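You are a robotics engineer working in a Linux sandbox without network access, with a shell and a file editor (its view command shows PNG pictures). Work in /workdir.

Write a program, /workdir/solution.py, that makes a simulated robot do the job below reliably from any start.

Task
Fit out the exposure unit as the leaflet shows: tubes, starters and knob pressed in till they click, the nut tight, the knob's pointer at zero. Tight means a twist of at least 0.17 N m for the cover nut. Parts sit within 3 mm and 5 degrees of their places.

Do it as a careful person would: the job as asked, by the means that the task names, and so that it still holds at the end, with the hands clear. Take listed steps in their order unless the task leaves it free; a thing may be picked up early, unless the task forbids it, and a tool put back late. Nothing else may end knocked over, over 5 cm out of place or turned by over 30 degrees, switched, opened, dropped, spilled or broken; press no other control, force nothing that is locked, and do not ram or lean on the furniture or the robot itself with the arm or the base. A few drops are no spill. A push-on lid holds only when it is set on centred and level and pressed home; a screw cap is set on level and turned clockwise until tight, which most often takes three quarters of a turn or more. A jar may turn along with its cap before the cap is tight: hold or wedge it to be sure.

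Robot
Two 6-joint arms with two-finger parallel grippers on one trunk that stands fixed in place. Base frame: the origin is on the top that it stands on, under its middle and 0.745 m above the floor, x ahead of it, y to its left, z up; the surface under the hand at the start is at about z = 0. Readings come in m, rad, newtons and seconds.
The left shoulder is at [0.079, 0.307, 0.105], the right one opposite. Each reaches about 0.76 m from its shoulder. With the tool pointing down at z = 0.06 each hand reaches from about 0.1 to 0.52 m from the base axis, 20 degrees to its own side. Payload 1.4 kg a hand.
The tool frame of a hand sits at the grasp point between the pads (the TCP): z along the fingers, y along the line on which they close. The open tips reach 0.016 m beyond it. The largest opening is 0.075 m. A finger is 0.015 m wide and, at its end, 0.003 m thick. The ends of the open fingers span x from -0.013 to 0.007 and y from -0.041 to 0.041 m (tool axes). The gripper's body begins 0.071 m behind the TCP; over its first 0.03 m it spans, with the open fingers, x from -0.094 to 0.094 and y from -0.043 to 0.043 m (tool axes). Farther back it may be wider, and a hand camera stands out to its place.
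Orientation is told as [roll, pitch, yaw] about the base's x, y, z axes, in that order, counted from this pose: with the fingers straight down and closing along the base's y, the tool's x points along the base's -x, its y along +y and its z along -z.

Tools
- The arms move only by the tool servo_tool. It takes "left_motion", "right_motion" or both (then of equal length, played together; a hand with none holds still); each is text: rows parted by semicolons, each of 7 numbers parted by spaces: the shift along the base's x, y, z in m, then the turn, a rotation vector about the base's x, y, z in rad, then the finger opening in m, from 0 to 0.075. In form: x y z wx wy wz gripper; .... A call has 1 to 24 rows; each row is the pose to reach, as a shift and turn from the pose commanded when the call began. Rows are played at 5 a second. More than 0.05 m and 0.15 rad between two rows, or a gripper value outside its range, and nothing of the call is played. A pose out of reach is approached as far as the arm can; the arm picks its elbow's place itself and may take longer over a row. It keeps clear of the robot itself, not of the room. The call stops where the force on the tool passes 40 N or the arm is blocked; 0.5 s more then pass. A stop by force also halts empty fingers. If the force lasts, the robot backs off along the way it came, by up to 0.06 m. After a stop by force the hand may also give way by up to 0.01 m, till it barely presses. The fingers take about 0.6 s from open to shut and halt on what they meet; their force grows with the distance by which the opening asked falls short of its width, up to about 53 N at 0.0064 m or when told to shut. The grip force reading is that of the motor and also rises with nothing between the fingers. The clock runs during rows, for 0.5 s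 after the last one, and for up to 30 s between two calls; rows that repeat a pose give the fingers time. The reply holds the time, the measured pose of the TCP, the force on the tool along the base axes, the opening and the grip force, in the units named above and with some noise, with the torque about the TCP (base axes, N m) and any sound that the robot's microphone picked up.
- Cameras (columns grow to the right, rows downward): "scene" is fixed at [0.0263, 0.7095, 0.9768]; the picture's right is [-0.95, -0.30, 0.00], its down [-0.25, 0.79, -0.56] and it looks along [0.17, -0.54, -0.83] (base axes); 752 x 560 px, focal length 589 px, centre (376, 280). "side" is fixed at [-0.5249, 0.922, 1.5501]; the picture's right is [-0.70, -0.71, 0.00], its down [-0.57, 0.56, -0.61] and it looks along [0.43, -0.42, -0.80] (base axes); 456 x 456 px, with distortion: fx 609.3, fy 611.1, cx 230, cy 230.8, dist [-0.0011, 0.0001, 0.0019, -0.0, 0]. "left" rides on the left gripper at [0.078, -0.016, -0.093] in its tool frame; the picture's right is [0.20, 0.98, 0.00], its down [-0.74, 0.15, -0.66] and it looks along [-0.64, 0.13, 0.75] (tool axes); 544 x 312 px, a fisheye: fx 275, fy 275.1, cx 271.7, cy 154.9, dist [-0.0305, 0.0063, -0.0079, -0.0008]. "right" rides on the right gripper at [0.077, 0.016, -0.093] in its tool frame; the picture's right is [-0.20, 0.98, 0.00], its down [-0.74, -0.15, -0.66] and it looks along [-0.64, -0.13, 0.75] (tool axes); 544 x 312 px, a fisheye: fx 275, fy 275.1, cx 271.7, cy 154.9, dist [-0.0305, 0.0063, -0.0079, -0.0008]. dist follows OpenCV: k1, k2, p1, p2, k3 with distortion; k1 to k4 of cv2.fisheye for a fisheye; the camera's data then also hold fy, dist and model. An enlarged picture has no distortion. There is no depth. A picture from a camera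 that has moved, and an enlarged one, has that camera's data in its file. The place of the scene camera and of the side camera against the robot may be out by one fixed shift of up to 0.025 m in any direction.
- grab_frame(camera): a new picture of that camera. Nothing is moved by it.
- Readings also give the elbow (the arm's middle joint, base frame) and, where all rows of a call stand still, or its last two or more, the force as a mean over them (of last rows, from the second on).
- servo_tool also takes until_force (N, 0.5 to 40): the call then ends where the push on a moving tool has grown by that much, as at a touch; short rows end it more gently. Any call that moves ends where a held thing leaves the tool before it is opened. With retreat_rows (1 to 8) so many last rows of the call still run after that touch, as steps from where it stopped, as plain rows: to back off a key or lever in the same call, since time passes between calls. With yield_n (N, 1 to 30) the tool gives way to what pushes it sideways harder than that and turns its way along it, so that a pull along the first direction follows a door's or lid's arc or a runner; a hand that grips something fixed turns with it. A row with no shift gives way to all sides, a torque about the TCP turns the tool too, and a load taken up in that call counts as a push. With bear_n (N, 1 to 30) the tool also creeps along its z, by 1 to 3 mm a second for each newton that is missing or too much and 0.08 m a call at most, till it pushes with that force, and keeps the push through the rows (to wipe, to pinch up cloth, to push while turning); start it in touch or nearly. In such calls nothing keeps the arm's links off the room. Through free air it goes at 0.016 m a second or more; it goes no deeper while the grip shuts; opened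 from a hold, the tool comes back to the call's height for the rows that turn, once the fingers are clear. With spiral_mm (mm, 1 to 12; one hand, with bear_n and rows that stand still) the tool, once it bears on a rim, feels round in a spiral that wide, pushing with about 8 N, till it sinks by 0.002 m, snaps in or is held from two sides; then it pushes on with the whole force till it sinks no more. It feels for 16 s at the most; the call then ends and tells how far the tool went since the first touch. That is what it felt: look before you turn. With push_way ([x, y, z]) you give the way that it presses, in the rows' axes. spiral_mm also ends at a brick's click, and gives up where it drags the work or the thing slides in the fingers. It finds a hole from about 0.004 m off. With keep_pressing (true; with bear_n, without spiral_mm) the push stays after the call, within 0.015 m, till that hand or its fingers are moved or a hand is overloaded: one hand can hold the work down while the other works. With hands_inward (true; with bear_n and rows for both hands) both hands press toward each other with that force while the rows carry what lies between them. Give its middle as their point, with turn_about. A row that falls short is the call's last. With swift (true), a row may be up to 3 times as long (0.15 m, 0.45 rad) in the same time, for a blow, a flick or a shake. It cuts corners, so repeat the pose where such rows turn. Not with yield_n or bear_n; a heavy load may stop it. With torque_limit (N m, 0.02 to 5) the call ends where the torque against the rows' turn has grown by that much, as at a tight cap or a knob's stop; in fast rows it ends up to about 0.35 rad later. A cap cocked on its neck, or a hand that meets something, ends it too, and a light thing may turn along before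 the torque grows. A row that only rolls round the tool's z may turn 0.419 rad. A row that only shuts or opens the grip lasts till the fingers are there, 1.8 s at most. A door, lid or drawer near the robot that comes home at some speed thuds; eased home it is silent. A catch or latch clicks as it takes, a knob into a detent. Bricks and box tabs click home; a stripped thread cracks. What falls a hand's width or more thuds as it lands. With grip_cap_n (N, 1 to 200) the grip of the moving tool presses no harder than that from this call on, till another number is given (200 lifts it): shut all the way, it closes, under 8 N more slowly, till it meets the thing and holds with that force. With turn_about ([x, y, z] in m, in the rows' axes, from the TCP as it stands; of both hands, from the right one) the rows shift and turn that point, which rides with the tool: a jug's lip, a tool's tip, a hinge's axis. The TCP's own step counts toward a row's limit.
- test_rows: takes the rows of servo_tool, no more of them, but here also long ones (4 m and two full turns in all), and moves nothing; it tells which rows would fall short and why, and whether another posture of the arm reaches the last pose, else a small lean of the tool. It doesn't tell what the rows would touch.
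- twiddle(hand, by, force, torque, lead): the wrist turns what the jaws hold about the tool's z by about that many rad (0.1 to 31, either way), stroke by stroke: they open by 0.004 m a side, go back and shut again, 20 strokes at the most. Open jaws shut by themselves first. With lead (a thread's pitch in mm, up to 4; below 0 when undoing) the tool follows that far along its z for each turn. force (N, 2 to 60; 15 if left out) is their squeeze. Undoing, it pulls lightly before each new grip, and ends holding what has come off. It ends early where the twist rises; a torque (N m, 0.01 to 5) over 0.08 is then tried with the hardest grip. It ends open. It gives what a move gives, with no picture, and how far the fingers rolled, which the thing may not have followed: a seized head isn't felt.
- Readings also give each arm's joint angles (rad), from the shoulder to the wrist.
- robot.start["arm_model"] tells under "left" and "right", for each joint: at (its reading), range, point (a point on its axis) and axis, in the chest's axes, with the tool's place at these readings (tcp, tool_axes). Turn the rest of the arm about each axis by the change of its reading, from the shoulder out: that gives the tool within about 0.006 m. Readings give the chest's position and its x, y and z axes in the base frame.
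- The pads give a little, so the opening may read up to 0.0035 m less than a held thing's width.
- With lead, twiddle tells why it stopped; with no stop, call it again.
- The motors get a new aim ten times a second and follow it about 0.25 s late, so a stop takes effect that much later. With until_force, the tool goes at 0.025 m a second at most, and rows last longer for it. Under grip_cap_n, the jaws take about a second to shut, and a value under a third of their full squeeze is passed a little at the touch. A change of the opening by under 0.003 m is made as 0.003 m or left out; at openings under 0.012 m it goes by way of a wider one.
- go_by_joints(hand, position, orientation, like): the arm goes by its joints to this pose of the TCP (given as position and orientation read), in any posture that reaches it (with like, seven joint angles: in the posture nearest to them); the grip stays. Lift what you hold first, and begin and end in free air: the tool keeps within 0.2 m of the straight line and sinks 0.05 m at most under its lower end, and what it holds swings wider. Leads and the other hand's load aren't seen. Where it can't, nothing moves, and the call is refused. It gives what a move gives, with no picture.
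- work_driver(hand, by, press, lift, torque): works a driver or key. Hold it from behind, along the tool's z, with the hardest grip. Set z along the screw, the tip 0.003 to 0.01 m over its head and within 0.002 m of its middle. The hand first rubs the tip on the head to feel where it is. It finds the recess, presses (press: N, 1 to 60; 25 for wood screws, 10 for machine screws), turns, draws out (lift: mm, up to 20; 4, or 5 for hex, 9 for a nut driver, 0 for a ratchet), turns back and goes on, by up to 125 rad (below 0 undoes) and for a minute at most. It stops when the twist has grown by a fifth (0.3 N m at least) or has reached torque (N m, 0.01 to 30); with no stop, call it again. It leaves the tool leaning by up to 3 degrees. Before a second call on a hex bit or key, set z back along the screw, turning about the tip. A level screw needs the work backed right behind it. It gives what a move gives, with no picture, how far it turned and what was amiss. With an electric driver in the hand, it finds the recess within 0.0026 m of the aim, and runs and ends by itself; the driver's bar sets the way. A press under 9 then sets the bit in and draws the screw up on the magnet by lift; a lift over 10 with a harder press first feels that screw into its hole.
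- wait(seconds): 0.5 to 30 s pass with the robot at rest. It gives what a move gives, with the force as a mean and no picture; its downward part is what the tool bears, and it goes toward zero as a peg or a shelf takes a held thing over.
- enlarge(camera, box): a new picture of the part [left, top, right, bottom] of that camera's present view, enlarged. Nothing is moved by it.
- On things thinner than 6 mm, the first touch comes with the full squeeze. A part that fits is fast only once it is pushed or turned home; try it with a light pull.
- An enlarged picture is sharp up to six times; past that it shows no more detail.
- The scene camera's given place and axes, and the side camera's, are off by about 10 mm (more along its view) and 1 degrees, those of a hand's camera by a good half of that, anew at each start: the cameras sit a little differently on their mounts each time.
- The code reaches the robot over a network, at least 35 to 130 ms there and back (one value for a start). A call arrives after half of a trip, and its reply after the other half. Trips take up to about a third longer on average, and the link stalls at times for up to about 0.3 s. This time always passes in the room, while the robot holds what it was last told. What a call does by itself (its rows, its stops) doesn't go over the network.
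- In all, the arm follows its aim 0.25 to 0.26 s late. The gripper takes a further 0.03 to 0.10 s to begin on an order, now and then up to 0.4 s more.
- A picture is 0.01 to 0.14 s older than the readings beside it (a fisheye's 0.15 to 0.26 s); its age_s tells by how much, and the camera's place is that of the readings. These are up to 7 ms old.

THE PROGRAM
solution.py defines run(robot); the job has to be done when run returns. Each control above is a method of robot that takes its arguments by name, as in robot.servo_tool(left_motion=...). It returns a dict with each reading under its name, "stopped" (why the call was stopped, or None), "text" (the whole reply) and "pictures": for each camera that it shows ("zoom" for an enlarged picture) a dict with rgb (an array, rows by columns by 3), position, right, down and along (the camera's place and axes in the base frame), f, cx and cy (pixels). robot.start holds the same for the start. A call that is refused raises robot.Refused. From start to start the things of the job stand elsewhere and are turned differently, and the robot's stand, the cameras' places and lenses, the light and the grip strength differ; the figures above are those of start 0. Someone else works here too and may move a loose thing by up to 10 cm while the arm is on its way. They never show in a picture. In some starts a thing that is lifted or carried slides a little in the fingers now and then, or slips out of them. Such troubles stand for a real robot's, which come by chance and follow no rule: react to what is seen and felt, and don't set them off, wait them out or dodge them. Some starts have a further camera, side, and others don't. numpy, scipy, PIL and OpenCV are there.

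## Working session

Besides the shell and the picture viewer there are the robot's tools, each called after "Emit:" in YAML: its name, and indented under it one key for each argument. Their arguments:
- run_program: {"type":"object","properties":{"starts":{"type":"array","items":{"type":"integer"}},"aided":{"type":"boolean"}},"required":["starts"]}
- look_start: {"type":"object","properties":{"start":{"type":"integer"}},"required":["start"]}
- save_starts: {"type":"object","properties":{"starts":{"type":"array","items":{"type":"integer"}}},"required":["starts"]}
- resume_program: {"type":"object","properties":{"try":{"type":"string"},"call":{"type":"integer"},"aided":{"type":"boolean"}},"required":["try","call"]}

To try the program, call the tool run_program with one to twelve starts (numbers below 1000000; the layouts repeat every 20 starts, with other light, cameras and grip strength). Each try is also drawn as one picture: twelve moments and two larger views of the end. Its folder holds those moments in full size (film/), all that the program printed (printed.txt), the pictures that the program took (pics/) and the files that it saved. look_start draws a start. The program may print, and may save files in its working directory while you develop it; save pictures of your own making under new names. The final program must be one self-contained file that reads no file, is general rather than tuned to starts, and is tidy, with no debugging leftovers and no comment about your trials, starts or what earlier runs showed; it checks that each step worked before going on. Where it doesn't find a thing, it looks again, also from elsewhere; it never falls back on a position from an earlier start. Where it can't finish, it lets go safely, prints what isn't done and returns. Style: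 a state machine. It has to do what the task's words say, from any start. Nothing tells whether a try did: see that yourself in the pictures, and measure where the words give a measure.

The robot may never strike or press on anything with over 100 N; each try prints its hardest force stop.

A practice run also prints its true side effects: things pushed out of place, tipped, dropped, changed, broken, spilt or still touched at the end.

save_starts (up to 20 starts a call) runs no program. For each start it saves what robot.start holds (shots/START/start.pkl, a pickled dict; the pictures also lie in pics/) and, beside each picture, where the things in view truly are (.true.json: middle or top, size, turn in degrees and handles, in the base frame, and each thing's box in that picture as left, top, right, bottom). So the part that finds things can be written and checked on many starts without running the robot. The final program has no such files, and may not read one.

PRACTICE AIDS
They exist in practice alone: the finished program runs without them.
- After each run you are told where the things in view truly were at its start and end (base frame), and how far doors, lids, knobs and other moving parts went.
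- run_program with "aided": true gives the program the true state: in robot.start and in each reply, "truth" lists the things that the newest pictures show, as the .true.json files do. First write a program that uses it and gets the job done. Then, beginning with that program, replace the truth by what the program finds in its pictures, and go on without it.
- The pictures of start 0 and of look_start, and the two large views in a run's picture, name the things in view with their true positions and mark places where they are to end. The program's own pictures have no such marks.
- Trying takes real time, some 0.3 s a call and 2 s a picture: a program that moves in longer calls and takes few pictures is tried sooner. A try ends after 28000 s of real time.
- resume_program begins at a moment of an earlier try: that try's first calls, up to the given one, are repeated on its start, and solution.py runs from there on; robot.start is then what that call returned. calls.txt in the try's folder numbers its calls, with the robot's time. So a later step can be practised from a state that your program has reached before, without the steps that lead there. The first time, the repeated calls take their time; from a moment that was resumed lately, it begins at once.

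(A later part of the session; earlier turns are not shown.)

```bash
cd /workdir; cat src/c_models.py src/f_search.py
```

```text
# ---------------------------------------------------------------- the kit and the hand
# The world frame is the unit's: its origin is the unit's middle on the board's top, x points away from the robot.

TABLE = -0.009
FLOOR, RIM, LEDGE = 0.006, 0.055, 0.047
LAMP_BAY, TIMER_BAY = 0.041, -0.122
HOLDERS, SOCKETS = (-0.067, -0.029, 0.029, 0.067), (-0.069, -0.024, 0.024, 0.069)


def unit_shape():
    blocks = [box(-0.1, 0.1, -0.165, 0.165, 0, FLOOR, BLUE), box(-0.096, 0.096, -0.083, -0.079, FLOOR, RIM, BLUE),
              box(-0.096, 0.096, -0.079, -0.074, FLOOR, LEDGE, BLUE), box(-0.096, 0.096, 0.156, 0.161, FLOOR, LEDGE, BLUE)]
    for s in (-1, 1):
        blocks += [box(s * 0.096, s * 0.1, -0.165, 0.165, 0, RIM, BLUE), box(-0.1, 0.1, s * 0.161, s * 0.165, 0, RIM, BLUE),
                   box(s * 0.089, s * 0.096, -0.161, -0.083, FLOOR, LEDGE, BLUE)]
        mouth, end, back = LAMP_BAY + s * np.array([0.094, 0.1073, 0.112])
        for x in HOLDERS:
            blocks += [box(x - 0.012, x + 0.012, mouth, back, FLOOR, 0.0194, WHITE),
                       box(x - 0.012, x + 0.012, end, back, FLOOR, 0.0318, WHITE)]
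            blocks += [box(x + k * 0.0085, x + k * 0.012, mouth, back, FLOOR, 0.0318, WHITE) for k in (-1, 1)]
    rounds = [(0, TIMER_BAY, 0.003, 0, FLOOR, 0.066, STEEL)]
    for x in SOCKETS:
        rounds += [(x, TIMER_BAY, 0.0145, 0.0111, FLOOR, 0.016, WHITE), (x, TIMER_BAY, 0.0111, 0, FLOOR, 0.008, WHITE)]
    return Shape(blocks, rounds)


UNIT = unit_shape()

TIP, FRONT = 0.016, 0.006
FINGER = [(0, 0.0113, 0, 0.0029), (0.0243, 0.0325, 0.0004, 0.0066), (0.044, 0.0498, 0.0016, 0.013),
          (0.058, 0.07, 0.002, 0.019), (0.066, 0.098, 0.0025, 0.0235), (0.085, 0.098, 0.0025, 0.024)]
MOUNT = pose((0.0773, -0.016, -0.093), rot((-0.5995, -0.488, 1.3037)))


def hand_shape(opening, shown=0, slack=0.0):
    """The hand in the tool frame, grown by `slack`; the `shown` pieces nearest to the tips count as a model to fit.

    FINGER lists a finger's sections: height over the tip, width, inner face and outer face."""
    blocks = [box(-0.092, 0.012, -0.052, 0.052, -0.095, -0.066, HAND)]
    for side in (-1, 1):
        cuts = [(TIP - h + slack, (FRONT - width - slack, FRONT + h / 60 + slack, side * (opening / 2 + inner - slack),
                                   side * (opening / 2 + outer + slack))) for h, width, inner, outer in FINGER]
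        blocks += [wedge(*a, *b, BLACK if k < shown else HAND) for k, (a, b) in enumerate(zip(cuts, cuts[1:]))]
    return Shape(blocks)


def hand_points(opening):
    """Points on the underside of the hand in the tool frame: those of the fingers, and those of the body."""
    h = np.r_[np.arange(0, 0.03, 0.003), np.arange(0.03, 0.07, 0.005)]
    width, inner, outer = (np.interp(h, *np.array(FINGER)[:, [0, k]].T) for k in (1, 2, 3))
    lines = [(0, inner), (1, inner), (0, outer), (0.5, outer), (1, outer)]
    fingers = [np.c_[FRONT - back * width, side * (opening / 2 + y), TIP - h] for back, y in lines for side in (-1, 1)]
    rail = itertools.product((-0.092, -0.06, -0.025, 0.012), np.linspace(-0.052, 0.052, 9), [-0.068])
    camera = itertools.product((0.066, 0.08), (-0.03, -0.015, 0, 0.015, 0.03), [-0.076])
    behind = itertools.product([0.094], (-0.03, -0.015, 0, 0.015, 0.03), [-0.092])
    return np.vstack(fingers), np.array([*rail, *camera, *behind, (0.03, 0, -0.1), (0.05, 0, -0.095)])


def grips(points, closing, approach, tilts, depth):
    """Tool poses that pinch at the points, with the tips `depth` past them, tilted about the closing direction."""
    poses = []
    for point, y, tilt in itertools.product(points, (np.array(closing), -np.array(closing)), tilts):
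        z = rot(y * tilt * DEG) @ approach
        poses.append(pose(point + z * (depth - TIP), np.c_[np.cross(y, z), y, z]))
    return np.array(poses)


class Kind:
    """A kind of part: its model, where it can be gripped, and where and how it goes into the unit.

    turns: the motions that leave the part as it is. mark: the paint by which a small part is spotted.
    Heights over the seat: from `lift` it comes straight down, at `entry` it first meets the unit, under `home` it is
    in, and at `drop` it is let go. guides: the rims that it has to pass (height, direction, dip, leeway).
    A part without guides is a round fit: a peg, or else it has a bore that goes over a pin."""

    def __init__(self, name, shape, grips, turns, seats, lift, entry, home, drop=0.0, guides=(), peg=False, clicks=False,
                 lean=35, weight=0.2, mark=None):
        self.name, self.shape, self.turns, self.seats = name, shape, turns, seats
        self.lift, self.entry, self.home, self.drop = lift, entry, home, drop
        self.guides, self.peg, self.clicks, self.lean = guides, peg, clicks, lean * DEG
        self.weight, self.mark, self.round = weight, mark, len(turns) > 2
        self.radius = norm(shape.points, axis=1).max()
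        self.cloud = shape.points[np.unique(np.round(shape.points / min(self.radius / 4, 0.008)), axis=0, return_index=True)[1]]
        free = [(G, width) for width, poses in grips for G in poses
                if not shape.contains(apply(G, np.vstack(hand_points(width + 0.004))), 0.0005).any()]
        self.grips, self.widths = (np.array(column) for column in zip(*free))

    def nearest(self, T, other):
        """Of the poses that look just like T, the one nearest to the other."""
        T = min(T @ self.turns, key=lambda turned: norm(turned[:3, 2 * self.round:3] - other[:3, 2 * self.round:3]))
        return pose(T[:3, 3], turn_onto(other[:3, 2], T[:3, 2]) @ other[:3, :3]) if self.round else T

    def lies_in(self, T, seat):
        """Whether a part at T has entered the seat, though it may not be home."""
        off = gap(T, self.nearest(seat, T))
        return norm(off[:2]) < 0.005 and off[2] < self.home + 0.001 and norm(off[3:5]) < 8 * DEG

    def tidy(self, T):
        """The pose of a round part with its x axis upward, so that its grips come out level."""
        if not self.round or abs(T[2, 2]) > 0.999:
            return T
        y = unit(np.cross(T[:3, 2], EZ))
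        return pose(T[:3, 3], np.c_[np.cross(y, T[:3, 2]), y, T[:3, 2]])

    def resting(self, R, x, y, level):
        """The pose with this attitude in which the part just touches the level."""
        return pose((x, y, level - (self.shape.points @ R[2]).min()), R)


TILTS, STEEP = np.arange(-40, 41, 8), np.r_[-np.arange(46, 181, 7), np.arange(46, 181, 7)]
ALONG_Y, LYING = np.c_[EZ, EX, EY], np.c_[EZ, -EY, EX]


def round_grips(height):
    return np.vstack([grips([EZ * height], EY, -EZ, TILTS, 0.007), grips([EZ * height], EY, -EZ, STEEP, 0.005)])


REFLECTOR = Kind(
    "reflector",
    Shape([box(-0.0945, 0.0945, -0.0925, 0.0925, -0.012, -0.011, STEEL), box(-0.0018, 0.0018, -0.0925, 0.0925, -0.011, 0.0115, STEEL),
           *[box(s * 0.093, s * 0.0945, -0.0925, 0.0925, -0.011, -0.0003, STEEL) for s in (-1, 1)]]),
    [(0.006, grips([(0, y, 0.003) for y in (-0.04, -0.02, 0, 0.02, 0.04)], EX, -EZ, TILTS, 0.009))], spins(2),
    [pose((0, LAMP_BAY, FLOOR + 0.012))], lift=0.07, entry=RIM - FLOOR, home=0.006, weight=1.8,
    guides=[(0.049, EX, 0.0065, 0.003), (0.026, EY, 0.0055, 0.003)])
TUBE = Kind(
    "tube",
    Shape(rounds=[(0, 0, 0.00785, 0, -0.098, 0.098, VIOLET), (0, 0, 0.00785, 0, -0.106, -0.098, STEEL), (0, 0, 0.00785, 0, 0.098, 0.106, STEEL)]),
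    [(0.015, grips([EZ * z for z in (-0.048, 0, 0.048)], EY, -EX, TILTS, 0.007))],
    np.array([pose(R=rot(EX * flip) @ rot(EZ * roll)) for flip in (0, np.pi) for roll in (0, -0.15, 0.15)]),
    [pose((x, LAMP_BAY, 0.0277), ALONG_Y) for x in HOLDERS], lift=0.04, entry=0.012, home=0.005, clicks=True,
    guides=[(0.012, EY, 0.0045, 0.005)])
STARTER = Kind(
    "starter",
    Shape(rounds=[(0, 0, 0.01065, 0, -0.017, 0.0027, WHITE), (0, 0, 0.01065, 0, 0.0027, 0.0096, GREEN), (0, 0, 0.01065, 0, 0.0096, 0.017, WHITE)]),
    [(0.021, round_grips(0.01)), (0.035, grips([EZ * 0], EZ, -EX, TILTS, 0.004))], spins(24),
    [pose((x, TIMER_BAY, 0.0255)) for x in SOCKETS], lift=0.045, entry=0.008, home=0.0045, peg=True, clicks=True, mark=GREEN)
COVER = Kind(
    "timer cover",
    Shape([box(-0.095, 0.095, -0.038, 0.038, -0.013, -0.005, BLACK), box(0.03, 0.08, -0.0043, 0.0043, -0.005, 0.013, BLACK)],
          [(-0.056, 0, 0.0027, 0, -0.005, 0.005, STEEL), (0, 0, 0.0033, 0, -0.005, -0.0049, STEEL)]),
    [(0.0095, grips([(x, 0, 0.005) for x in (0.038, 0.05)], EY, -EZ, TILTS, 0.007))], spins(1),
    [pose((0, TIMER_BAY, LEDGE + 0.013))], lift=0.035, entry=0.019, home=0.004, weight=1.2)
NUT = Kind(
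    "nut",
    Shape(rounds=[(0, 0, 0.0118, 0.0033, -0.003, 0.008, BRASS), (0, 0, 0.0075, 0.0033, -0.008, -0.003, BRASS)]),
    [(0.0232, round_grips(0.003)), (0.0164, grips([EZ * 0], EZ, -EX, TILTS, 0.004))], spins(24),
    [pose((0, TIMER_BAY, RIM + 0.008))], lift=0.025, entry=0.011, home=0.008, drop=0.004, lean=25, mark=BRASS)
POINTER, KNOB_BODY = box(0.002, 0.0135, -0.0014, 0.0014, 0.0087, 0.009, WHITE), (0, 0, 0.0148, 0, -0.009, 0.0087, RED)
KNOB = Kind(
    "knob", Shape([POINTER], [KNOB_BODY]),
    [(0.03, combine(spins(24), grips([EZ * 0.002], EY, -EZ, TILTS, 0.006)[:len(TILTS)]))], spins(1),
    [pose((-0.056, TIMER_BAY, RIM + 0.009))], lift=0.025, entry=0.01, home=0.006, clicks=True, mark=RED)
PANE = Kind(
    "pane",
    Shape([box(s * 0.083, s * 0.095, -0.119, 0.119, -0.009, 0.0087, BLACK) for s in (-1, 1)]
          + [box(-0.083, 0.083, s * 0.107, s * 0.119, -0.009, 0.0087, BLACK) for s in (-1, 1)]),
    [(0.012, combine(spins(2), grips([(*middle + along * np.cross(across, EZ)[:2], 0.003 + abs(tilt) * 7e-5)], across, -EZ, [tilt], 0.006)))
     for middle, across in (((0.089, 0), EX), ((0, 0.113), EY)) for along in (-0.03, 0, 0.03) for tilt in TILTS],
    spins(2), [pose((0, LAMP_BAY, LEDGE + 0.009))], lift=0.03, entry=0.008, home=0.0055, drop=0.004, lean=41, weight=2.0,
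    guides=[(0.008, EX + EY, 0.003, 0.003)])
KINDS = (REFLECTOR, TUBE, STARTER, COVER, NUT, KNOB, PANE)

BOARD_EDGES = (-0.195, 0.375, -0.47, 0.47)
BOARD = Shape([box(*BOARD_EDGES, TABLE, 0, GROUND)])
LEAFLET = Shape([box(0.17 + h / 2, 0.37, -0.215, 0.215, 0, h + 0.055, HAND) for h in (0, 0.055, 0.11, 0.165, 0.22)])
WALLS = Shape([box(0.39, 0.5, -0.9, 1, 0, 1, HAND), box(-0.7, 0.5, -0.9, -0.68, 0, 1, HAND)])
TUBE_REST = Shape([box(-0.18, -0.04, y0, y1, 0, top, BLACK) for y0, y1, top in ((0.255, 0.395, 0.004), (0.255, 0.265, 0.018), (0.385, 0.395, 0.018))])
CRADLE = 0.0113
STAND = Shape([box(0.02, 0.1, y - 0.1, y + 0.1, 0, 0.022, HAND) for y in (-0.3, 0.3)],
              [(0, 0, 0.05, 0, 0, 0.3, HAND), *[(0.06, y, 0.055, 0, 0, 0.16, HAND) for y in (-0.3, 0.3)]])
# ---------------------------------------------------------------- finding things

AREA = np.array([(-0.36, -0.66), (0.37, 0.62)])


def turned(attitudes, count):
    return combine(spins(count), np.array([pose(R=R) for R in attitudes]))


def lies(kind):
    """The attitudes, all the way round, in which a part may lie."""
    if kind.mark is None:
        return turned([LYING if kind is TUBE else np.eye(3)], 60)[:60 // min(len(kind.turns), 2)]
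    standing = spins(24 // len(kind.turns))
    return np.vstack([standing, [pose(R=DOWN)], turned([LYING], 24)])


def on_table(P):
    return np.all((P[..., :2] > AREA[0]) & (P[..., :2] < AREA[1]), axis=-1)


def spots(view, paint, least, most):
    """The middles of the patches of a paint whose area (square metres) lies within the bounds, largest first."""
    mask = (view.painted()[paint] & view.open).astype(np.uint8)
    _, _, stats, middles = cv2.connectedComponentsWithStats(mask)
    areas = stats[1:, cv2.CC_STAT_AREA] * view.pixel_size(view.on_level(middles[1:], 0)) ** 2
    return [middles[1 + k] for k in np.argsort(-areas) if least < areas[k] < most]


def best_fit(view, shape, starts, others, least):
    """Of the fits from these starting poses, the one that matches best; None if its support, its likeness or the share
    of it that is in sight is under the least."""
    rated = []
    for T in starts:
        fit = Fit([view], shape, T, spread(0.008, (6, 6, 8)), others, widths=(8, 5, 3, 2, 1.5, 1))
        alike, shown = likeness(view, shape, fit.T, others)
        if np.all(np.array([fit.support, alike, shown]) > least):
            rated.append((fit.support + alike + 0.1 * fit.T[2, 2], fit))
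    return max(rated, key=lambda entry: entry[0])[1] if rated else None


def find_unit(view):
    """The unit, anywhere in the view."""
    view.blank_out([])
    top = view.levelled(0.003)
    for uv in spots(view, BLUE, 0.008, 0.3)[:2]:
        starts = pose(view.on_level(uv, 0.04) * (1, 1, 0)) @ spins(60)
        found = search(top, UNIT, starts, grid(0.11, 0.008), 2, keep=6, spacing=7)
        fit = best_fit(view, UNIT, [T for _, T in found], [], (0.5, 0.5, 0.4))
        if fit:
            return fit
    return None


def find_large(view, kind, level, others):
    """A large part, anywhere in the view."""
    top, found = view.levelled(0.003), []
    tile = np.array([(x, y, 0) for x in np.arange(-0.1, 0.1, 0.007) for y in np.arange(-0.1, 0.1, 0.007)])
    for middle in view.T[:3, 3] * (1, 1, 0) + grid(0.25, 0.2):
        uv = top.project(middle + tile)
        shifts = tile[on_table(middle + tile) & top.inside(uv) & top.open[top.pixels(uv)]]
        if len(shifts):
            starts = [kind.resting(T[:3, :3], *middle[:2], level) for T in lies(kind)]
            found += search(top, kind.shape, starts, shifts, 1.5, keep=2, spacing=5)
    starts = [T for _, T in sorted(found, key=lambda entry: -entry[0])[:4]]
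    fit = best_fit(view, kind.shape, starts, others, (0.58, 0.85, 0.8 if kind is TUBE else 0.55))
    if fit and kind is TUBE:
        ends = view.project(apply(fit.T, [(0, 0, z) for z in (-0.112, -0.1, 0.1, 0.112)]))
        return fit if (view.inside(ends) & view.open[view.pixels(ends)]).all() else None
    return fit


def find_small(view, kind, place, level, others):
    """A small part, in an enlarged view of its place."""
    starts = np.array([kind.resting(T[:3, :3], *place[:2], level) for T in lies(kind)])
    upright, shifts = starts[:, 2, 2] > 0.5, grid(0.016, 0.0015)
    found = [T for chosen in (upright, ~upright) for _, T in search(view, kind.shape, starts[chosen], shifts, 4, others, 3, 5)]
    return best_fit(view, kind.shape, found, others, (0.5, 0.62, 0.75))


def settled(kind, T, eye, terrain):
    """The pose T, moved along the line of sight until the part rests flat, and its covariance."""
    up = T[2, :3]
    flat = EZ * np.sign(up[2]) if abs(up[2]) > 0.7 else unit(up * (1, 1, 0))
    R = turn_onto(T[:3, :3] @ flat, EZ) @ T[:3, :3]
    levels = terrain.maps[0][terrain.cells(apply(T, kind.shape.points))]
    if kind is TUBE and TUBE_REST.contains(apply(T, [(0, 0, -0.065), (0, 0, 0.065)]), 0.012).all():
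        levels = np.array([CRADLE])
    z = kind.resting(R, 0, 0, levels.max())[2, 3]
    if flat @ up < np.cos(5 * DEG) or abs(z - T[2, 3]) > 0.007 + 0.025 * kind.radius or np.mean(levels == levels.max()) < 0.6:
        return T, spread(0.004, 4)
    return pose(eye + (T[:3, 3] - eye) * (z - eye[2]) / (T[2, 3] - eye[2]), R), spread((0.004, 0.004, 0.001), (1.5, 1.5, 4))
```

```bash
cd /workdir; cat src/d_linkage.py src/e_arm.py src/f_plan.py
```

```text
# ---------------------------------------------------------------- arm geometry

class Linkage:
    """Closed-form kinematics of an arm, for one set of joint angles or for many at once.

    The right arm is the mirror image of the left one. Poses are in the robot's base frame."""

    REACH, UPPER, FORE, WRIST, TOOL = 0.02, 0.264, np.array([-0.06, 0.245]), 0.074, np.array([0.044, 0, 0.1662])

    def __init__(self, model, chest, side):
        self.mirror = np.outer([1, side, 1, 1], [1, side, 1, 1])
        self.foot = (np.array([*model["point"][0][:2], model["point"][1][2]]) + chest) * (1, side, 1)
        self.low, self.high = np.array(model["range"])[[0, 1, 3, 4, 5, 6]].T
        self.side = side

    def frames(self, q):
        """For a left arm: a point on each joint's axis, those axes, and the tool's pose."""
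        yaw, shoulder, elbow, wrist, swing, roll = np.moveaxis(np.asarray(q, float)[..., None], -2, 0)
        out = np.cos(yaw) * EX - np.sin(yaw) * EY
        across = np.cross(EZ, out)

        def pitched(angle):
            return np.cos(angle) * out - np.sin(angle) * EZ, np.sin(angle) * out + np.cos(angle) * EZ

        fore, hand = pitched(shoulder + elbow), pitched(shoulder + elbow + wrist)
        p2 = self.foot + self.REACH * out
        p3 = p2 + self.UPPER * pitched(shoulder)[1]
        p4 = p3 + self.FORE[0] * fore[0] + self.FORE[1] * fore[1]
        p5 = p4 + self.WRIST * hand[1]
        z = np.sin(swing) * hand[1] - np.cos(swing) * across
        x = np.cos(roll) * hand[0] - np.sin(roll) * np.cross(z, hand[0])
        T = np.zeros(z.shape[:-1] + (4, 4))
        T[..., :3, :] = np.stack([x, np.cross(z, x), z, p5 + self.TOOL[0] * x + self.TOOL[2] * z], -1)
        T[..., 3, 3] = 1
        points = np.stack([self.foot + 0 * out, p2, p3, p4, p5, p5], -2)
        return points, np.stack([0 * out - EZ, across, across, across, -hand[0], -z], -2), T

    def forward(self, q):
        return self.frames(q)[2] * self.mirror

    def joints(self, q):
        """The places of the joints and their axes."""
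        points, axes, _ = self.frames(q)
        return points * (1, self.side, 1), axes * (self.side, 1, self.side)

    def inverse(self, T):
        """The joint angles for tool poses T; not a number where a pose is out of reach."""
        T = T * self.mirror
        x, z = T[..., :3, 0], T[..., :3, 2]
        w = T[..., :3, 3] - self.TOOL[0] * x - self.TOOL[2] * z - self.foot
        out = unit(w * (1, 1, 0))
        across = np.cross(EZ, out)
        swing = np.arccos(np.clip(-(z * across).sum(-1), -1, 1))
        pitch = np.arctan2(-(z * out).sum(-1), -z[..., 2]) + np.pi
        rest = np.cos(pitch)[..., None] * out - np.sin(pitch)[..., None] * EZ
        roll = np.arctan2(-(x * np.cross(z, rest)).sum(-1), (x * rest).sum(-1))
        r = (w * out).sum(-1) - self.REACH - self.WRIST * np.sin(pitch)
        h = w[..., 2] - self.WRIST * np.cos(pitch)
        fore = norm(self.FORE)
        cosine = (r * r + h * h - self.UPPER ** 2 - fore ** 2) / (2 * self.UPPER * fore)
        bend = np.arccos(np.where(np.abs(cosine) < 1, cosine, np.nan))
        shoulder = np.arctan2(r, h) - np.arctan2(fore * np.sin(bend), self.UPPER + fore * np.cos(bend))
        elbow = bend - np.arctan2(*self.FORE)
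        return np.stack([np.arctan2(-out[..., 1], out[..., 0]), shoulder, elbow, pitch - shoulder - elbow, swing, roll], -1)

    def room(self, q):
        """How far the joint angles are from their limits and from the stretched elbow."""
        low = np.maximum(self.low, (-2.0, -1.3, 0.55, -1.5, 0.5, -3))
        return np.nan_to_num(np.minimum(q - low, self.high - q).min(-1), nan=-9.0)

    def weight_torques(self, q, force, point, own=1):
        """The torque about each joint from the arm's own weight and from a vertical force at a point of the tool."""
        points, axes, T = self.frames(q)
        p2, p3, p4, p5 = (points[..., k, :] for k in (1, 2, 3, 4))
        masses = [(1, 1.0, (p2 + p3) / 2), (2, 0.9, (p3 + p4) / 2), (2, 0.45, p4), (3, 0.4, p5), (5, 0.9, p5 + 0.05 * T[..., :3, 2])]
        loads = [(last, -9.8 * kg * own * EZ, at) for last, kg, at in masses] + [(5, force, T[..., :3, :3] @ point + T[..., :3, 3])]
        return sum((axes * np.cross(at[..., None, :] - points, f)).sum(-1) * (np.arange(6) <= last) for last, f, at in loads)
# ---------------------------------------------------------------- the arms

WIDE = 0.075


class Trouble(Exception):
    """A step did not go as it should."""


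class Arm:
    """An arm with its hand camera. It learns from pictures where the tool truly is, and works round the friction.

    A link's true angle is its reading, plus an offset, a sag under weight, a give under the motor's push and a
    local rest. A Kalman filter estimates these along with the arm's foot and the camera's mount."""

    BAND = np.array([0.0072, 0.018, 0.017, 0.015, 0.0145, 0.0135])
    RIPPLE = np.array([0.0012, 0.0025, 0.0025, 0.002, 0.0018, 0.002])
    STIFFNESS = np.array([80, 80, 80, 10, 10, 10])
    LOCAL = np.array([0.001, 0.001, 0.001, 0.0025, 0.002, 0.004])

    def __init__(self, robot, name, heard):
        self.robot, self.name, self.side, self.heard = robot, name, 1 if name == "left" else -1, heard
        self.linkage = Linkage(robot.start["arm_model"][name], np.array(robot.start["chest position"]), self.side)
        self.base, self.mount = pose(), self.linkage.mirror * MOUNT @ np.diag([self.side, self.side, 1, 1])
        self.terms = np.array([np.zeros(6), (0, 0.001, 0.001, 0.013, 0.018, 0), (0.45, 0, 0, 0.12, 0.25, 0.05), np.zeros(6)])
        doubt = [np.full(6, 0.035), (0, 0.001, 0.002, 0.01, 0.01, 0), (0.12, 0.03, 0.03, 0.1, 0.1, 0.1), self.LOCAL,
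                 (0.02, 0.02, 0.006, 0.012, 0.012, 0.03), (0.0045, 0.0045, 0.0045, 0.01, 0.01, 0.01)]
        self.cov = np.diag(np.concatenate(doubt) ** 2)
        self.lens = View(robot.start["pictures"][name])
        self.read(robot.start)
        self.aim, self.opening, self.squeeze = self.q.copy(), WIDE, 200
        self.held = self.grip = self.taken = None
        self.load, self.brace = np.zeros(6), np.zeros(6)
        self.parked = self.linkage.inverse(pose((0.24, 0.3 * self.side, 0.17), rot(-0.3 * EY) @ DOWN))
        self.parked[0] = -0.8 if name == "left" else 0

    # where the tool is

    def read(self, reply):
        R = Rotation.from_euler("xyz", reply[self.name + "_orientation"]).as_matrix() @ DOWN
        self.q = self.linkage.inverse(pose(reply[self.name + "_position"], R))
        self.width = reply[self.name + "_grip_width"]
        self.force, self.twist = np.array(reply[self.name + "_wrist_force"]), reply[self.name + "_wrist_torque"][2]

    def factors(self, q, lag):
        return np.ones(6), self.linkage.weight_torques(q, *self.load.reshape(2, 3)), -np.clip(lag, -1.5 * self.BAND, 1.5 * self.BAND), np.ones(6)

    def bias(self, q, lag=0.0):
        return sum(term * factor for term, factor in zip(self.terms, self.factors(q, lag)))

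    @property
    def links(self):
        return self.q + self.bias(self.q, self.aim - self.q)

    def tool_at(self, links):
        return self.base @ self.linkage.forward(links)

    def links_for(self, T):
        return self.linkage.inverse(inv(self.base) @ T)

    def room(self, links):
        return self.linkage.room(links - self.bias(links))

    @property
    def tool(self):
        return self.tool_at(self.links)

    def jacobian(self, point):
        places, axes = self.linkage.joints(self.links)
        axes = axes @ self.base[:3, :3].T
        return np.c_[np.cross(axes, point - apply(self.base, places)), axes].T

    # looking

    def photo(self, points=None):
        """A picture from the hand's camera: the whole view, or enlarged about some points."""
        self.lens.T = self.tool @ self.mount
        if points is None:
            view = View(self.robot.grab_frame(camera=self.name)["pictures"][self.name])
        else:
            uv = np.clip(self.lens.project(points), 0, self.lens.size)
            size = int(np.clip(np.ptp(uv, axis=0).max() + 30, 130, self.lens.size[1]))
            corner = np.clip((uv.min(0) + uv.max(0) - size) / 2, 0, self.lens.size - size).astype(int)
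            box = [int(value) for value in (*corner, *(corner + size))]
            view = View(self.robot.enlarge(camera=self.name, box=box)["pictures"]["zoom"])
        view.T, view.cover = self.lens.T, [(hand_shape(self.width, slack=0.001), self.tool)]
        return view

    def influence(self, point, carried):
        """How the filter's errors move the place at which something seems to be."""
        J, R = self.jacobian(point), np.kron(np.eye(2), self.tool[:3, :3])
        arm = [J * factor for factor in self.factors(self.q, self.aim - self.q)] + [lever(point - self.base[:3, 3])]
        return -np.c_[np.hstack(arm) * (not carried), lever(point - (self.tool @ self.mount)[:3, 3]) @ R]

    def doubt(self, T, cov, carried=False):
        """The covariance of the pose at which a thing will show, if its own is cov."""
        G = self.influence(T[:3, 3], carried)
        return cov + G @ self.cov @ G.T + 1e-12 * np.eye(6)

    def learn(self, view, T, cov, fit, carried=False):
        """Shares what a fit found out between the filter and the thing expected at T; gives the thing's pose."""
        S, tool = self.doubt(T, cov, carried), self.tool
        gain = self.cov @ self.influence(T[:3, 3], carried).T @ inv(S)
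        step, own = gain @ gap(fit.T, T), cov @ inv(S) @ gap(fit.T, T)
        self.cov = self.cov - gain @ (S - fit.cov) @ gain.T
        self.terms = self.terms + step[:24].reshape(4, 6)
        self.base, self.mount = moved(self.base, step[24:27], step[27:30]), moved(self.mount, step[30:33], step[33:])
        T, seen = moved(T, own[:3], own[3:]), inv(view.T) @ fit.T
        if carried:
            T = self.tool @ self.mount @ seen
        else:
            self.base = T @ inv(self.tool @ self.mount @ seen) @ self.base
        view.T = self.tool @ self.mount
        view.cover = [(shape, self.tool @ inv(tool) @ at) for shape, at in view.cover]
        return T

    def allow_for_drift(self):
        """Widens the doubt about the unit's place, as it may slide when it is touched."""
        self.cov[24:30, 24:30] += lever(self.base[:3, 3]) @ spread((0.001, 0.001, 0), (0, 0, 0.4)) @ lever(self.base[:3, 3]).T

    # moving

    def call(self, control, **arguments):
        before, reply = self.q, getattr(self.robot, control)(**arguments)
        self.read(reply)
        self.heard += re.findall(r"snap|click|pop|thud|crack", reply["text"].partition("heard:")[2].partition("\n")[0])
        keep = np.ones(36)
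        keep[18:24] = np.exp(-np.abs(self.q - before).sum() / 0.6)
        self.terms[3] *= keep[18]
        self.cov *= np.outer(keep, keep)
        self.cov[18:24, 18:24] += np.diag((1 - keep[18] ** 2) * self.LOCAL ** 2)
        return reply

    def bracing(self, aims):
        return -self.linkage.weight_torques(aims, *self.load.reshape(2, 3), own=0) / self.STIFFNESS

    def play(self, aims, rest=2, **options):
        """Commands these joint angles row by row, braced against the load; raises Trouble if the robot stops."""
        fade = np.r_[np.linspace(1, 0, len(aims) + 1)[1:], np.zeros(rest)]
        aims = np.array([*aims, *[aims[-1]] * rest])
        braces = self.bracing(aims) + fade[:, None] * (self.brace - self.bracing(self.aim))
        for part in np.split(np.arange(len(aims)), range(24, len(aims), 24)):
            start = self.linkage.forward(self.aim + self.brace)
            rows = [(*gap(T, start), self.opening) for T in self.linkage.forward(aims[part] + braces[part])]
            text = "; ".join(" ".join(f"{value:.5f}" for value in row) for row in rows)
            reply = self.call("servo_tool", **{self.name + "_motion": text}, **options)
            self.aim, self.brace = aims[part[-1]].copy(), braces[part[-1]]
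            if reply["stopped"]:
                self.aim, self.brace = self.q.copy(), np.zeros(6)
                raise Trouble(f"the {self.name} arm was stopped: {reply['stopped']}")
        return reply

    def bear(self, push=0.0):
        """Sets the load that the next rows brace against: the held part's weight, less a downward push (N) on it."""
        weight, point = (self.held.kind.weight, self.grip[:3, 3]) if self.held else (0.0, TIP * EZ)
        self.load = np.r_[(push - weight) * EZ, point * (1, self.side, 1)]

    def push(self, force):
        """Bears straight down with this force (N), on something that keeps the tool where it is."""
        before, flex = self.load[2], self.bias(self.q)
        self.bear(force)
        rows = 2 + int(abs(self.load[2] - before) / 3.5)
        return self.play(np.linspace(self.aim, self.aim + flex - self.bias(self.q), rows)[1:])

    def relax(self):
        """Takes all strain out of the joints."""
        self.play(self.paced([self.aim, self.q], 0.1))

    def paced(self, path, speed):
        """The joint path cut into rows that move the tool at about this speed (m/s)."""
        path = np.array(path)
        fine = np.concatenate([np.linspace(a, b, 12)[1:] for a, b in zip(path, path[1:])])
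        T = self.linkage.forward(np.vstack([path[:1], fine]))
        turns = Rotation.from_matrix(T[1:, :3, :3] @ np.swapaxes(T[:-1, :3, :3], 1, 2)).magnitude()
        effort = np.r_[0, np.cumsum(np.maximum(norm(np.diff(T[:, :3, 3], axis=0), axis=1), turns / 3)) + 1e-9]
        count = int(np.ceil(effort[-1] / (speed / 5)))
        steps = np.r_[0.5, np.ones(count - 1), 0.5, 0.25] if count > 1 else np.ones(1)
        marks = steps.cumsum() / steps.sum() * effort[-1]
        return np.stack([np.interp(marks, effort, column) for column in np.vstack([path[:1], fine]).T], 1)

    def follow(self, rows, free=True, start=None):
        """Takes the links from where they are, or were last sent, through these angles, leading each joint by its friction."""
        at, aim, aims = self.links if start is None else start, self.aim.copy(), []
        way, run = np.where(np.abs(self.aim - self.q) > 0.6 * self.BAND, np.sign(self.aim - self.q), 0), np.zeros(6)
        for links in rows:
            go = np.abs(links - at) > 0.0012
            turn = go & (np.sign(links - at) != way)
            way = np.where(go, np.sign(links - at), way)
            led = links - self.bias(links, way * self.BAND) + way * self.BAND
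            run = np.where(turn, 0, run) + go * np.abs(links - at)
            onward = aim + (links - at) - (self.bias(links) - self.bias(at))
            aim = np.where(turn | (go & (run > 0.05)), led, np.where(go, onward, aim))
            at = np.where(go, links, at)
            aims.append(aim)
        reply = self.play(self.paced([self.aim, *aims], 0.2) if self.jumps(aims) else aims, rest=3)
        self.aim += 0.6 * free * (run > 0.025) * np.clip(self.q + way * self.BAND - self.aim, -0.008, 0.008)
        return reply

    def go(self, links, speed=0.17):
        return self.follow(self.paced([self.links, links], speed))

    def jumps(self, aims):
        T = self.linkage.forward(np.array([self.aim, *aims]))
        steps = np.array([gap(b, a) for a, b in zip(T, T[1:])])
        return max(norm(steps[:, :3], axis=1).max() / 0.047, norm(steps[:, 3:], axis=1).max() / 0.14) > 1

    def line(self, T):
        """The joint path on which the tool goes straight to T."""
        now = self.tool
        step = gap(T, now)
        path = self.links_for(np.array([moved(now, k * step[:3], k * step[3:]) for k in np.linspace(0, 1, 5)[1:]]))
        if self.room(path).min() < min(0, self.room(self.links) - 0.01):
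            raise Trouble(f"the {self.name} arm cannot reach there")
        return path

    def slide(self, T, speed=0.06):
        sinking = T[2, 3] < self.tool[2, 3]
        self.follow(self.paced([self.links, *self.line(T)], speed))
        if sinking and self.tool[2, 3] > T[2, 3] + 0.009:
            raise Trouble(f"something is under the {self.name} hand")

    def grope(self, poses):
        """Goes slowly through poses that may lie a little inside what the held part touches."""
        path = [self.links, *self.links_for(np.array(poses))]
        if self.room(np.array(path[1:])).min() < -0.02:
            raise Trouble(f"the {self.name} arm cannot reach there")
        return self.follow(np.vstack([np.vstack([self.paced([a, b], 0.018), b]) for a, b in zip(path, path[1:])]), free=False)

    def home_in(self, T, point, tolerance):
        """Nudges single joints until the tool is at T, within tolerances taken at the point."""
        choices, pressed = np.array(list(itertools.product((False, True), repeat=6))), 0.0
        for _ in range(4):
            error = lever(point - T[:3, 3]) @ gap(T, self.tool) / tolerance
            pressed -= error[2] * tolerance[2]
            if max(norm(error[:2]), abs(error[2]), norm(error[3:5]), abs(error[5])) < 1:
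                return
            if pressed > 0.014:
                raise Trouble(f"something is under the {self.name} hand")
            J, lag = self.jacobian(point) / tolerance[:, None], self.aim - self.q
            steps = np.linalg.pinv(J * choices[:, None], 1e-6) @ error
            turning = steps * lag < 0.6 * self.BAND * np.abs(steps)
            scatter = choices * self.RIPPLE * np.where(turning, 1.0, 0.6)
            cost = ((steps @ J.T - error) ** 2).sum(1) + scatter ** 2 @ (J ** 2).sum(0)
            best = 1 + cost[1:].argmin()
            way = np.sign(steps[best])
            led = steps[best] + (0.85 * way * self.BAND - lag) * (1 + self.terms[2]) * turning[best]
            self.play(self.paced([self.aim, self.aim + led * choices[best]], 0.1))

    def set_fingers(self, opening, squeeze=200):
        cap = {} if squeeze == self.squeeze else {"grip_cap_n": squeeze}
        self.opening, self.squeeze = opening, squeeze
        return self.play([self.aim], rest=2, **cap)
# ---------------------------------------------------------------- planning

SPARE = 0.012
CHANCE = np.random.default_rng(2)


class Terrain:
    """Height maps of all that stands on the table, grown sideways by several margins."""

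    CELL, CORNER, SIZE = 0.002, np.array([-0.7, -0.9]), (600, 950)
    MARGINS = (0.002, 0.004, 0.008, 0.014, 0.024, 0.05)

    def __init__(self, pieces):
        top, self.maps, reached = np.full(self.SIZE, TABLE, np.float32), {}, 0
        for P in sorted(pieces, key=lambda P: P[:, 2].max()):
            corners = np.rint((P[:, :2] - self.CORNER) / self.CELL).astype(np.int32)
            cv2.fillConvexPoly(top, cv2.convexHull(corners[:, ::-1].copy()), float(P[:, 2].max()))
        for margin in (0, *self.MARGINS):
            ticks = np.arange(-round((margin - reached) / self.CELL), round((margin - reached) / self.CELL) + 1)
            top = cv2.dilate(top, (np.hypot(*np.meshgrid(ticks, ticks)) <= ticks[-1] + 0.45).astype(np.uint8))
            self.maps[margin], reached = top.ravel(), margin

    def cells(self, P):
        i, j = np.moveaxis(np.rint((P[..., :2] - self.CORNER) / self.CELL).astype(int), -1, 0)
        return np.clip(i, 0, self.SIZE[0] - 1) * self.SIZE[1] + np.clip(j, 0, self.SIZE[1] - 1)

    def headroom(self, P, margins):
        """For each margin, the least height of the points over the map grown by it."""
        cells = self.cells(P)
        return np.array([(P[..., 2] - self.maps[margin][cells]).min(-1) for margin in margins])

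    def clearance(self, P):
        """About how near the points come to anything, up to the widest margin."""
        return np.minimum(self.headroom(P, self.MARGINS).T, self.MARGINS).max(-1)


def arm_points(arm, links):
    """Points along the middle of the forearm and the wrist."""
    places = apply(arm.base, arm.linkage.joints(links)[0])
    return np.concatenate([np.linspace(places[..., k, :], places[..., k + 1, :], 5, axis=-2) for k in (2, 3)], -2)


def rate(arm, terrain, tools, opening, lift):
    """What it costs to work at each of the tool poses: infinite where it is out of reach or blocked."""
    if len(tools) > 20000:
        return np.concatenate([rate(arm, terrain, half, opening, lift) for half in np.array_split(tools, 2)])
    links = arm.links_for(tools)
    room = np.minimum(arm.room(links), arm.room(arm.links_for(raised(tools, lift))))
    cost = np.where(room > 0.05, 3 * np.exp(-np.abs(room) / 0.12) + 1.2 * (1 + tools[:, 2, 2]), np.inf)
    usable, (fingers, body) = np.flatnonzero(np.isfinite(cost)), hand_points(opening)
    for k in np.array_split(usable, 1 + len(usable) // 1500):
        cost[k] += np.interp(terrain.clearance(apply_all(tools[k], body)), (0.004, 0.008, 0.014, 0.024), (4, 1.5, 0.5, 0), left=np.inf)
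        cost[k] += np.where(terrain.clearance(arm_points(arm, links[k])) < 0.05, np.inf, 0)
        k = k[np.isfinite(cost[k])]
        blocked = terrain.headroom(apply_all(tools[k], fingers), (0, 0.002, 0.004, 0.008)) < 0.001
        cost[k] += np.where(blocked[0], np.inf, (4, 1, 0.3) @ blocked[1:])
    return cost


def rate_grips(arm, terrain, kind, sites, lift):
    """The cost of each grip (columns) at each of the part's poses (rows)."""
    cost = np.zeros((len(sites), len(kind.grips)))
    for width in np.unique(kind.widths):
        chosen = kind.widths == width
        cost[:, chosen] = rate(arm, terrain, combine(sites, kind.grips[chosen]), width + SPARE, lift).reshape(len(sites), -1)
    return cost


def rest_sites(terrain, kind, count):
    """Poses in which the part can be put down on free ground, and what it costs to let go of it in each."""
    attitudes = [(LYING if kind is TUBE else np.eye(3), 0.0)]
    if kind in (STARTER, NUT):
        attitudes += [(LYING, 0.0), *[(rot(EY * lean * DEG), (lean / 12) ** 2) for lean in (7, 14, 20)]]
    samples = CHANCE.uniform((-0.3, -0.5, 0), (0.25, 0.45, 2 * np.pi), (5 * count, 3))
    chosen = CHANCE.integers(len(attitudes), size=len(samples))
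    lying = np.array([kind.resting(R, 0, 0, 0) for R, _ in attitudes])[chosen]
    sites = np.array([pose((x, y, 0), yaw=yaw) for x, y, yaw in samples]) @ lying
    around = terrain.maps[0][terrain.cells(sites[:, None, :2, 3] + 0.025 * spins(8)[:, :2, 0])]
    level = terrain.maps[0.004][terrain.cells(apply_all(sites, kind.cloud))].max(1)
    sites[:, 2, 3] += level
    uneven = around.min(1) < level
    crowded = terrain.headroom(apply_all(sites, kind.cloud), (0.008, 0.014, 0.024)) < -0.001
    free = (level <= 0) & ~crowded[0] & (~uneven | (kind.weight > 1))
    costs = np.array([cost for _, cost in attitudes])[chosen] + 0.5 * crowded.sum(0) + uneven
    return sites[free][:count], costs[free][:count]


class Move:
    """One pick and one place: which arm takes the part with which grip, and where it puts it."""

    REGRASP = 5.0

    def __init__(self, arms, terrains, kind, T, seats, whim=0.0):
        """Plans the first move of the cheapest way from the pose T to one of the seats; whim varies the grip."""
        starts, goals = T @ kind.turns, raised(combine(np.array(seats), kind.turns), kind.drop)
        leaning = np.arccos(np.clip(-(goals[0] @ kind.grips)[:, 2, 2], -1, 1)) > kind.lean
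        off_centre = 12 * norm(kind.grips[:, :3, 3] * (1, 1, kind is TUBE), axis=1) * (kind.radius > 0.05)

        def costs(sites, lift):
            return np.stack([rate_grips(arm, terrain, kind, sites, lift) for arm, terrain in zip(arms, terrains)], 1)

        taking = costs(starts, 0.05) + off_centre + whim * CHANCE.random((len(arms), len(kind.grips)))
        sites, putting = goals, costs(goals, kind.lift) + np.where(leaning, np.inf, 0)
        if (taking.min(0) + putting.min(0)).min() > self.REGRASP + 1:
            rests, release = rest_sites(terrains[0], kind, 150000 // len(kind.grips))
            release += 2 * norm(rests[:, :3, 3] - T[:3, 3], axis=1)
            there = costs(rests, 0.05)
            for _ in range(2):
                onward = (there + putting.min(0)).min((1, 2)) + release + self.REGRASP
                putting = np.vstack([putting[:len(goals)], there + onward[:, None, None]])
            sites = np.vstack([goals, rests])
        total = taking.min(0) + putting.min(0)
        a, g = np.unravel_index(total.argmin(), total.shape)
        self.cost, self.arm, self.width, site = total[a, g], arms[a], kind.widths[g], putting[:, a, g].argmin()
        self.start, self.grip, self.end = starts[taking[:, a, g].argmin()], kind.grips[g], sites[site]
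        self.seat = seats[site // len(kind.turns)] if site < len(goals) else None


def lifted(arm, links, height):
    """The joint angles with the tool that much higher, leaning outward as far as the arm needs."""
    T, across = raised(arm.tool_at(links), height), arm.linkage.joints(links)[1][1] @ arm.base[:3, :3].T
    options = arm.links_for(np.array([moved(T, turn=-lean * DEG * across) for lean in (0, 8, 16, 24, 32, 40)]))
    return next(iter(options[arm.room(options) > 0.05]), links)


def route(arm, terrain, goal):
    """The joint angles by way of which the arm gets to the goal, low and with the hand and its load clear of all."""
    if not arm.room(goal) > -0.02:
        raise Trouble(f"the {arm.name} arm cannot reach there")
    fingers, body = hand_points(arm.width)
    cloud = np.vstack([fingers[::3], body, *([apply(arm.grip, arm.held.kind.cloud)] if arm.held else [])])

    def leg(a, b, upright=False):
        """The cost of going from a to b; straight up from a, it only has to get no nearer to things than it is."""
        links = np.linspace(a, b, 2 + int(np.abs(b - a).sum() / 0.05))
        P = apply_all(arm.tool_at(links), cloud)
        clear = np.minimum(terrain.clearance(P), terrain.clearance(arm_points(arm, links)) - 0.026)
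        worst = clear.min() + upright * max(0.024 - clear[0], 0)
        length = norm(np.diff(P, axis=0), axis=2).mean(1).sum()
        risk = np.interp(worst, (0.0039, 0.008, 0.014, 0.024), (4, 0.8, 0.2, 0), left=np.inf)
        return (length + 0.05) * (1 + 3 * P[..., 2].mean() * bool(arm.held)) + risk

    def rises(links):
        steps = [lifted(arm, links, height) for height in (0.015, 0.03, 0.05, 0.08, 0.12)]
        return [(0.0, [links]), *[(leg(links, up, True), [links, up]) for up in steps if up is not links]]

    starts, ends = rises(arm.links), rises(goal)
    ways = [(c + leg(a[-1], b[-1]) + d, a + b[::-1]) for (c, a), (d, b) in itertools.product(starts, ends)]
    direct = norm(gap(arm.tool_at(goal), arm.tool)[:3]) + 0.1 * np.abs(goal - arm.links).sum()
    for count in (60, 200) if min(cost for cost, _ in ways) > 2 * direct + 0.3 else ():
        between = arm.tool_at(arm.links + CHANCE.uniform(0.1, 0.9, (6 * count, 1)) * (goal - arm.links))
        nudges = CHANCE.normal((0, 0, 0.04, 0, 0, 0), (0.06, 0.06, 0.03, 0.1, 0.1, 0.25), (6 * count, 6))
        vias = arm.links_for(np.array([moved(T, nudge[:3], nudge[3:]) for T, nudge in zip(between, nudges)]))
        vias = vias[arm.room(vias) > 0.03]
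        for via in vias[terrain.clearance(apply_all(arm.tool_at(vias), cloud)) > 0.013][:count]:
            (c, a), (d, b) = (min(((cost + leg(way[-1], via), way) for cost, way in side), key=lambda entry: entry[0])
                              for side in (starts, ends))
            ways.append((c + d, a + [via] + b[::-1]))
        if min(cost for cost, _ in ways) < 3:
            break
    cost, way = min(ways, key=lambda entry: entry[0])
    if not np.isfinite(cost):
        raise Trouble(f"the {arm.name} arm has no free way")
    return way[1:]
```

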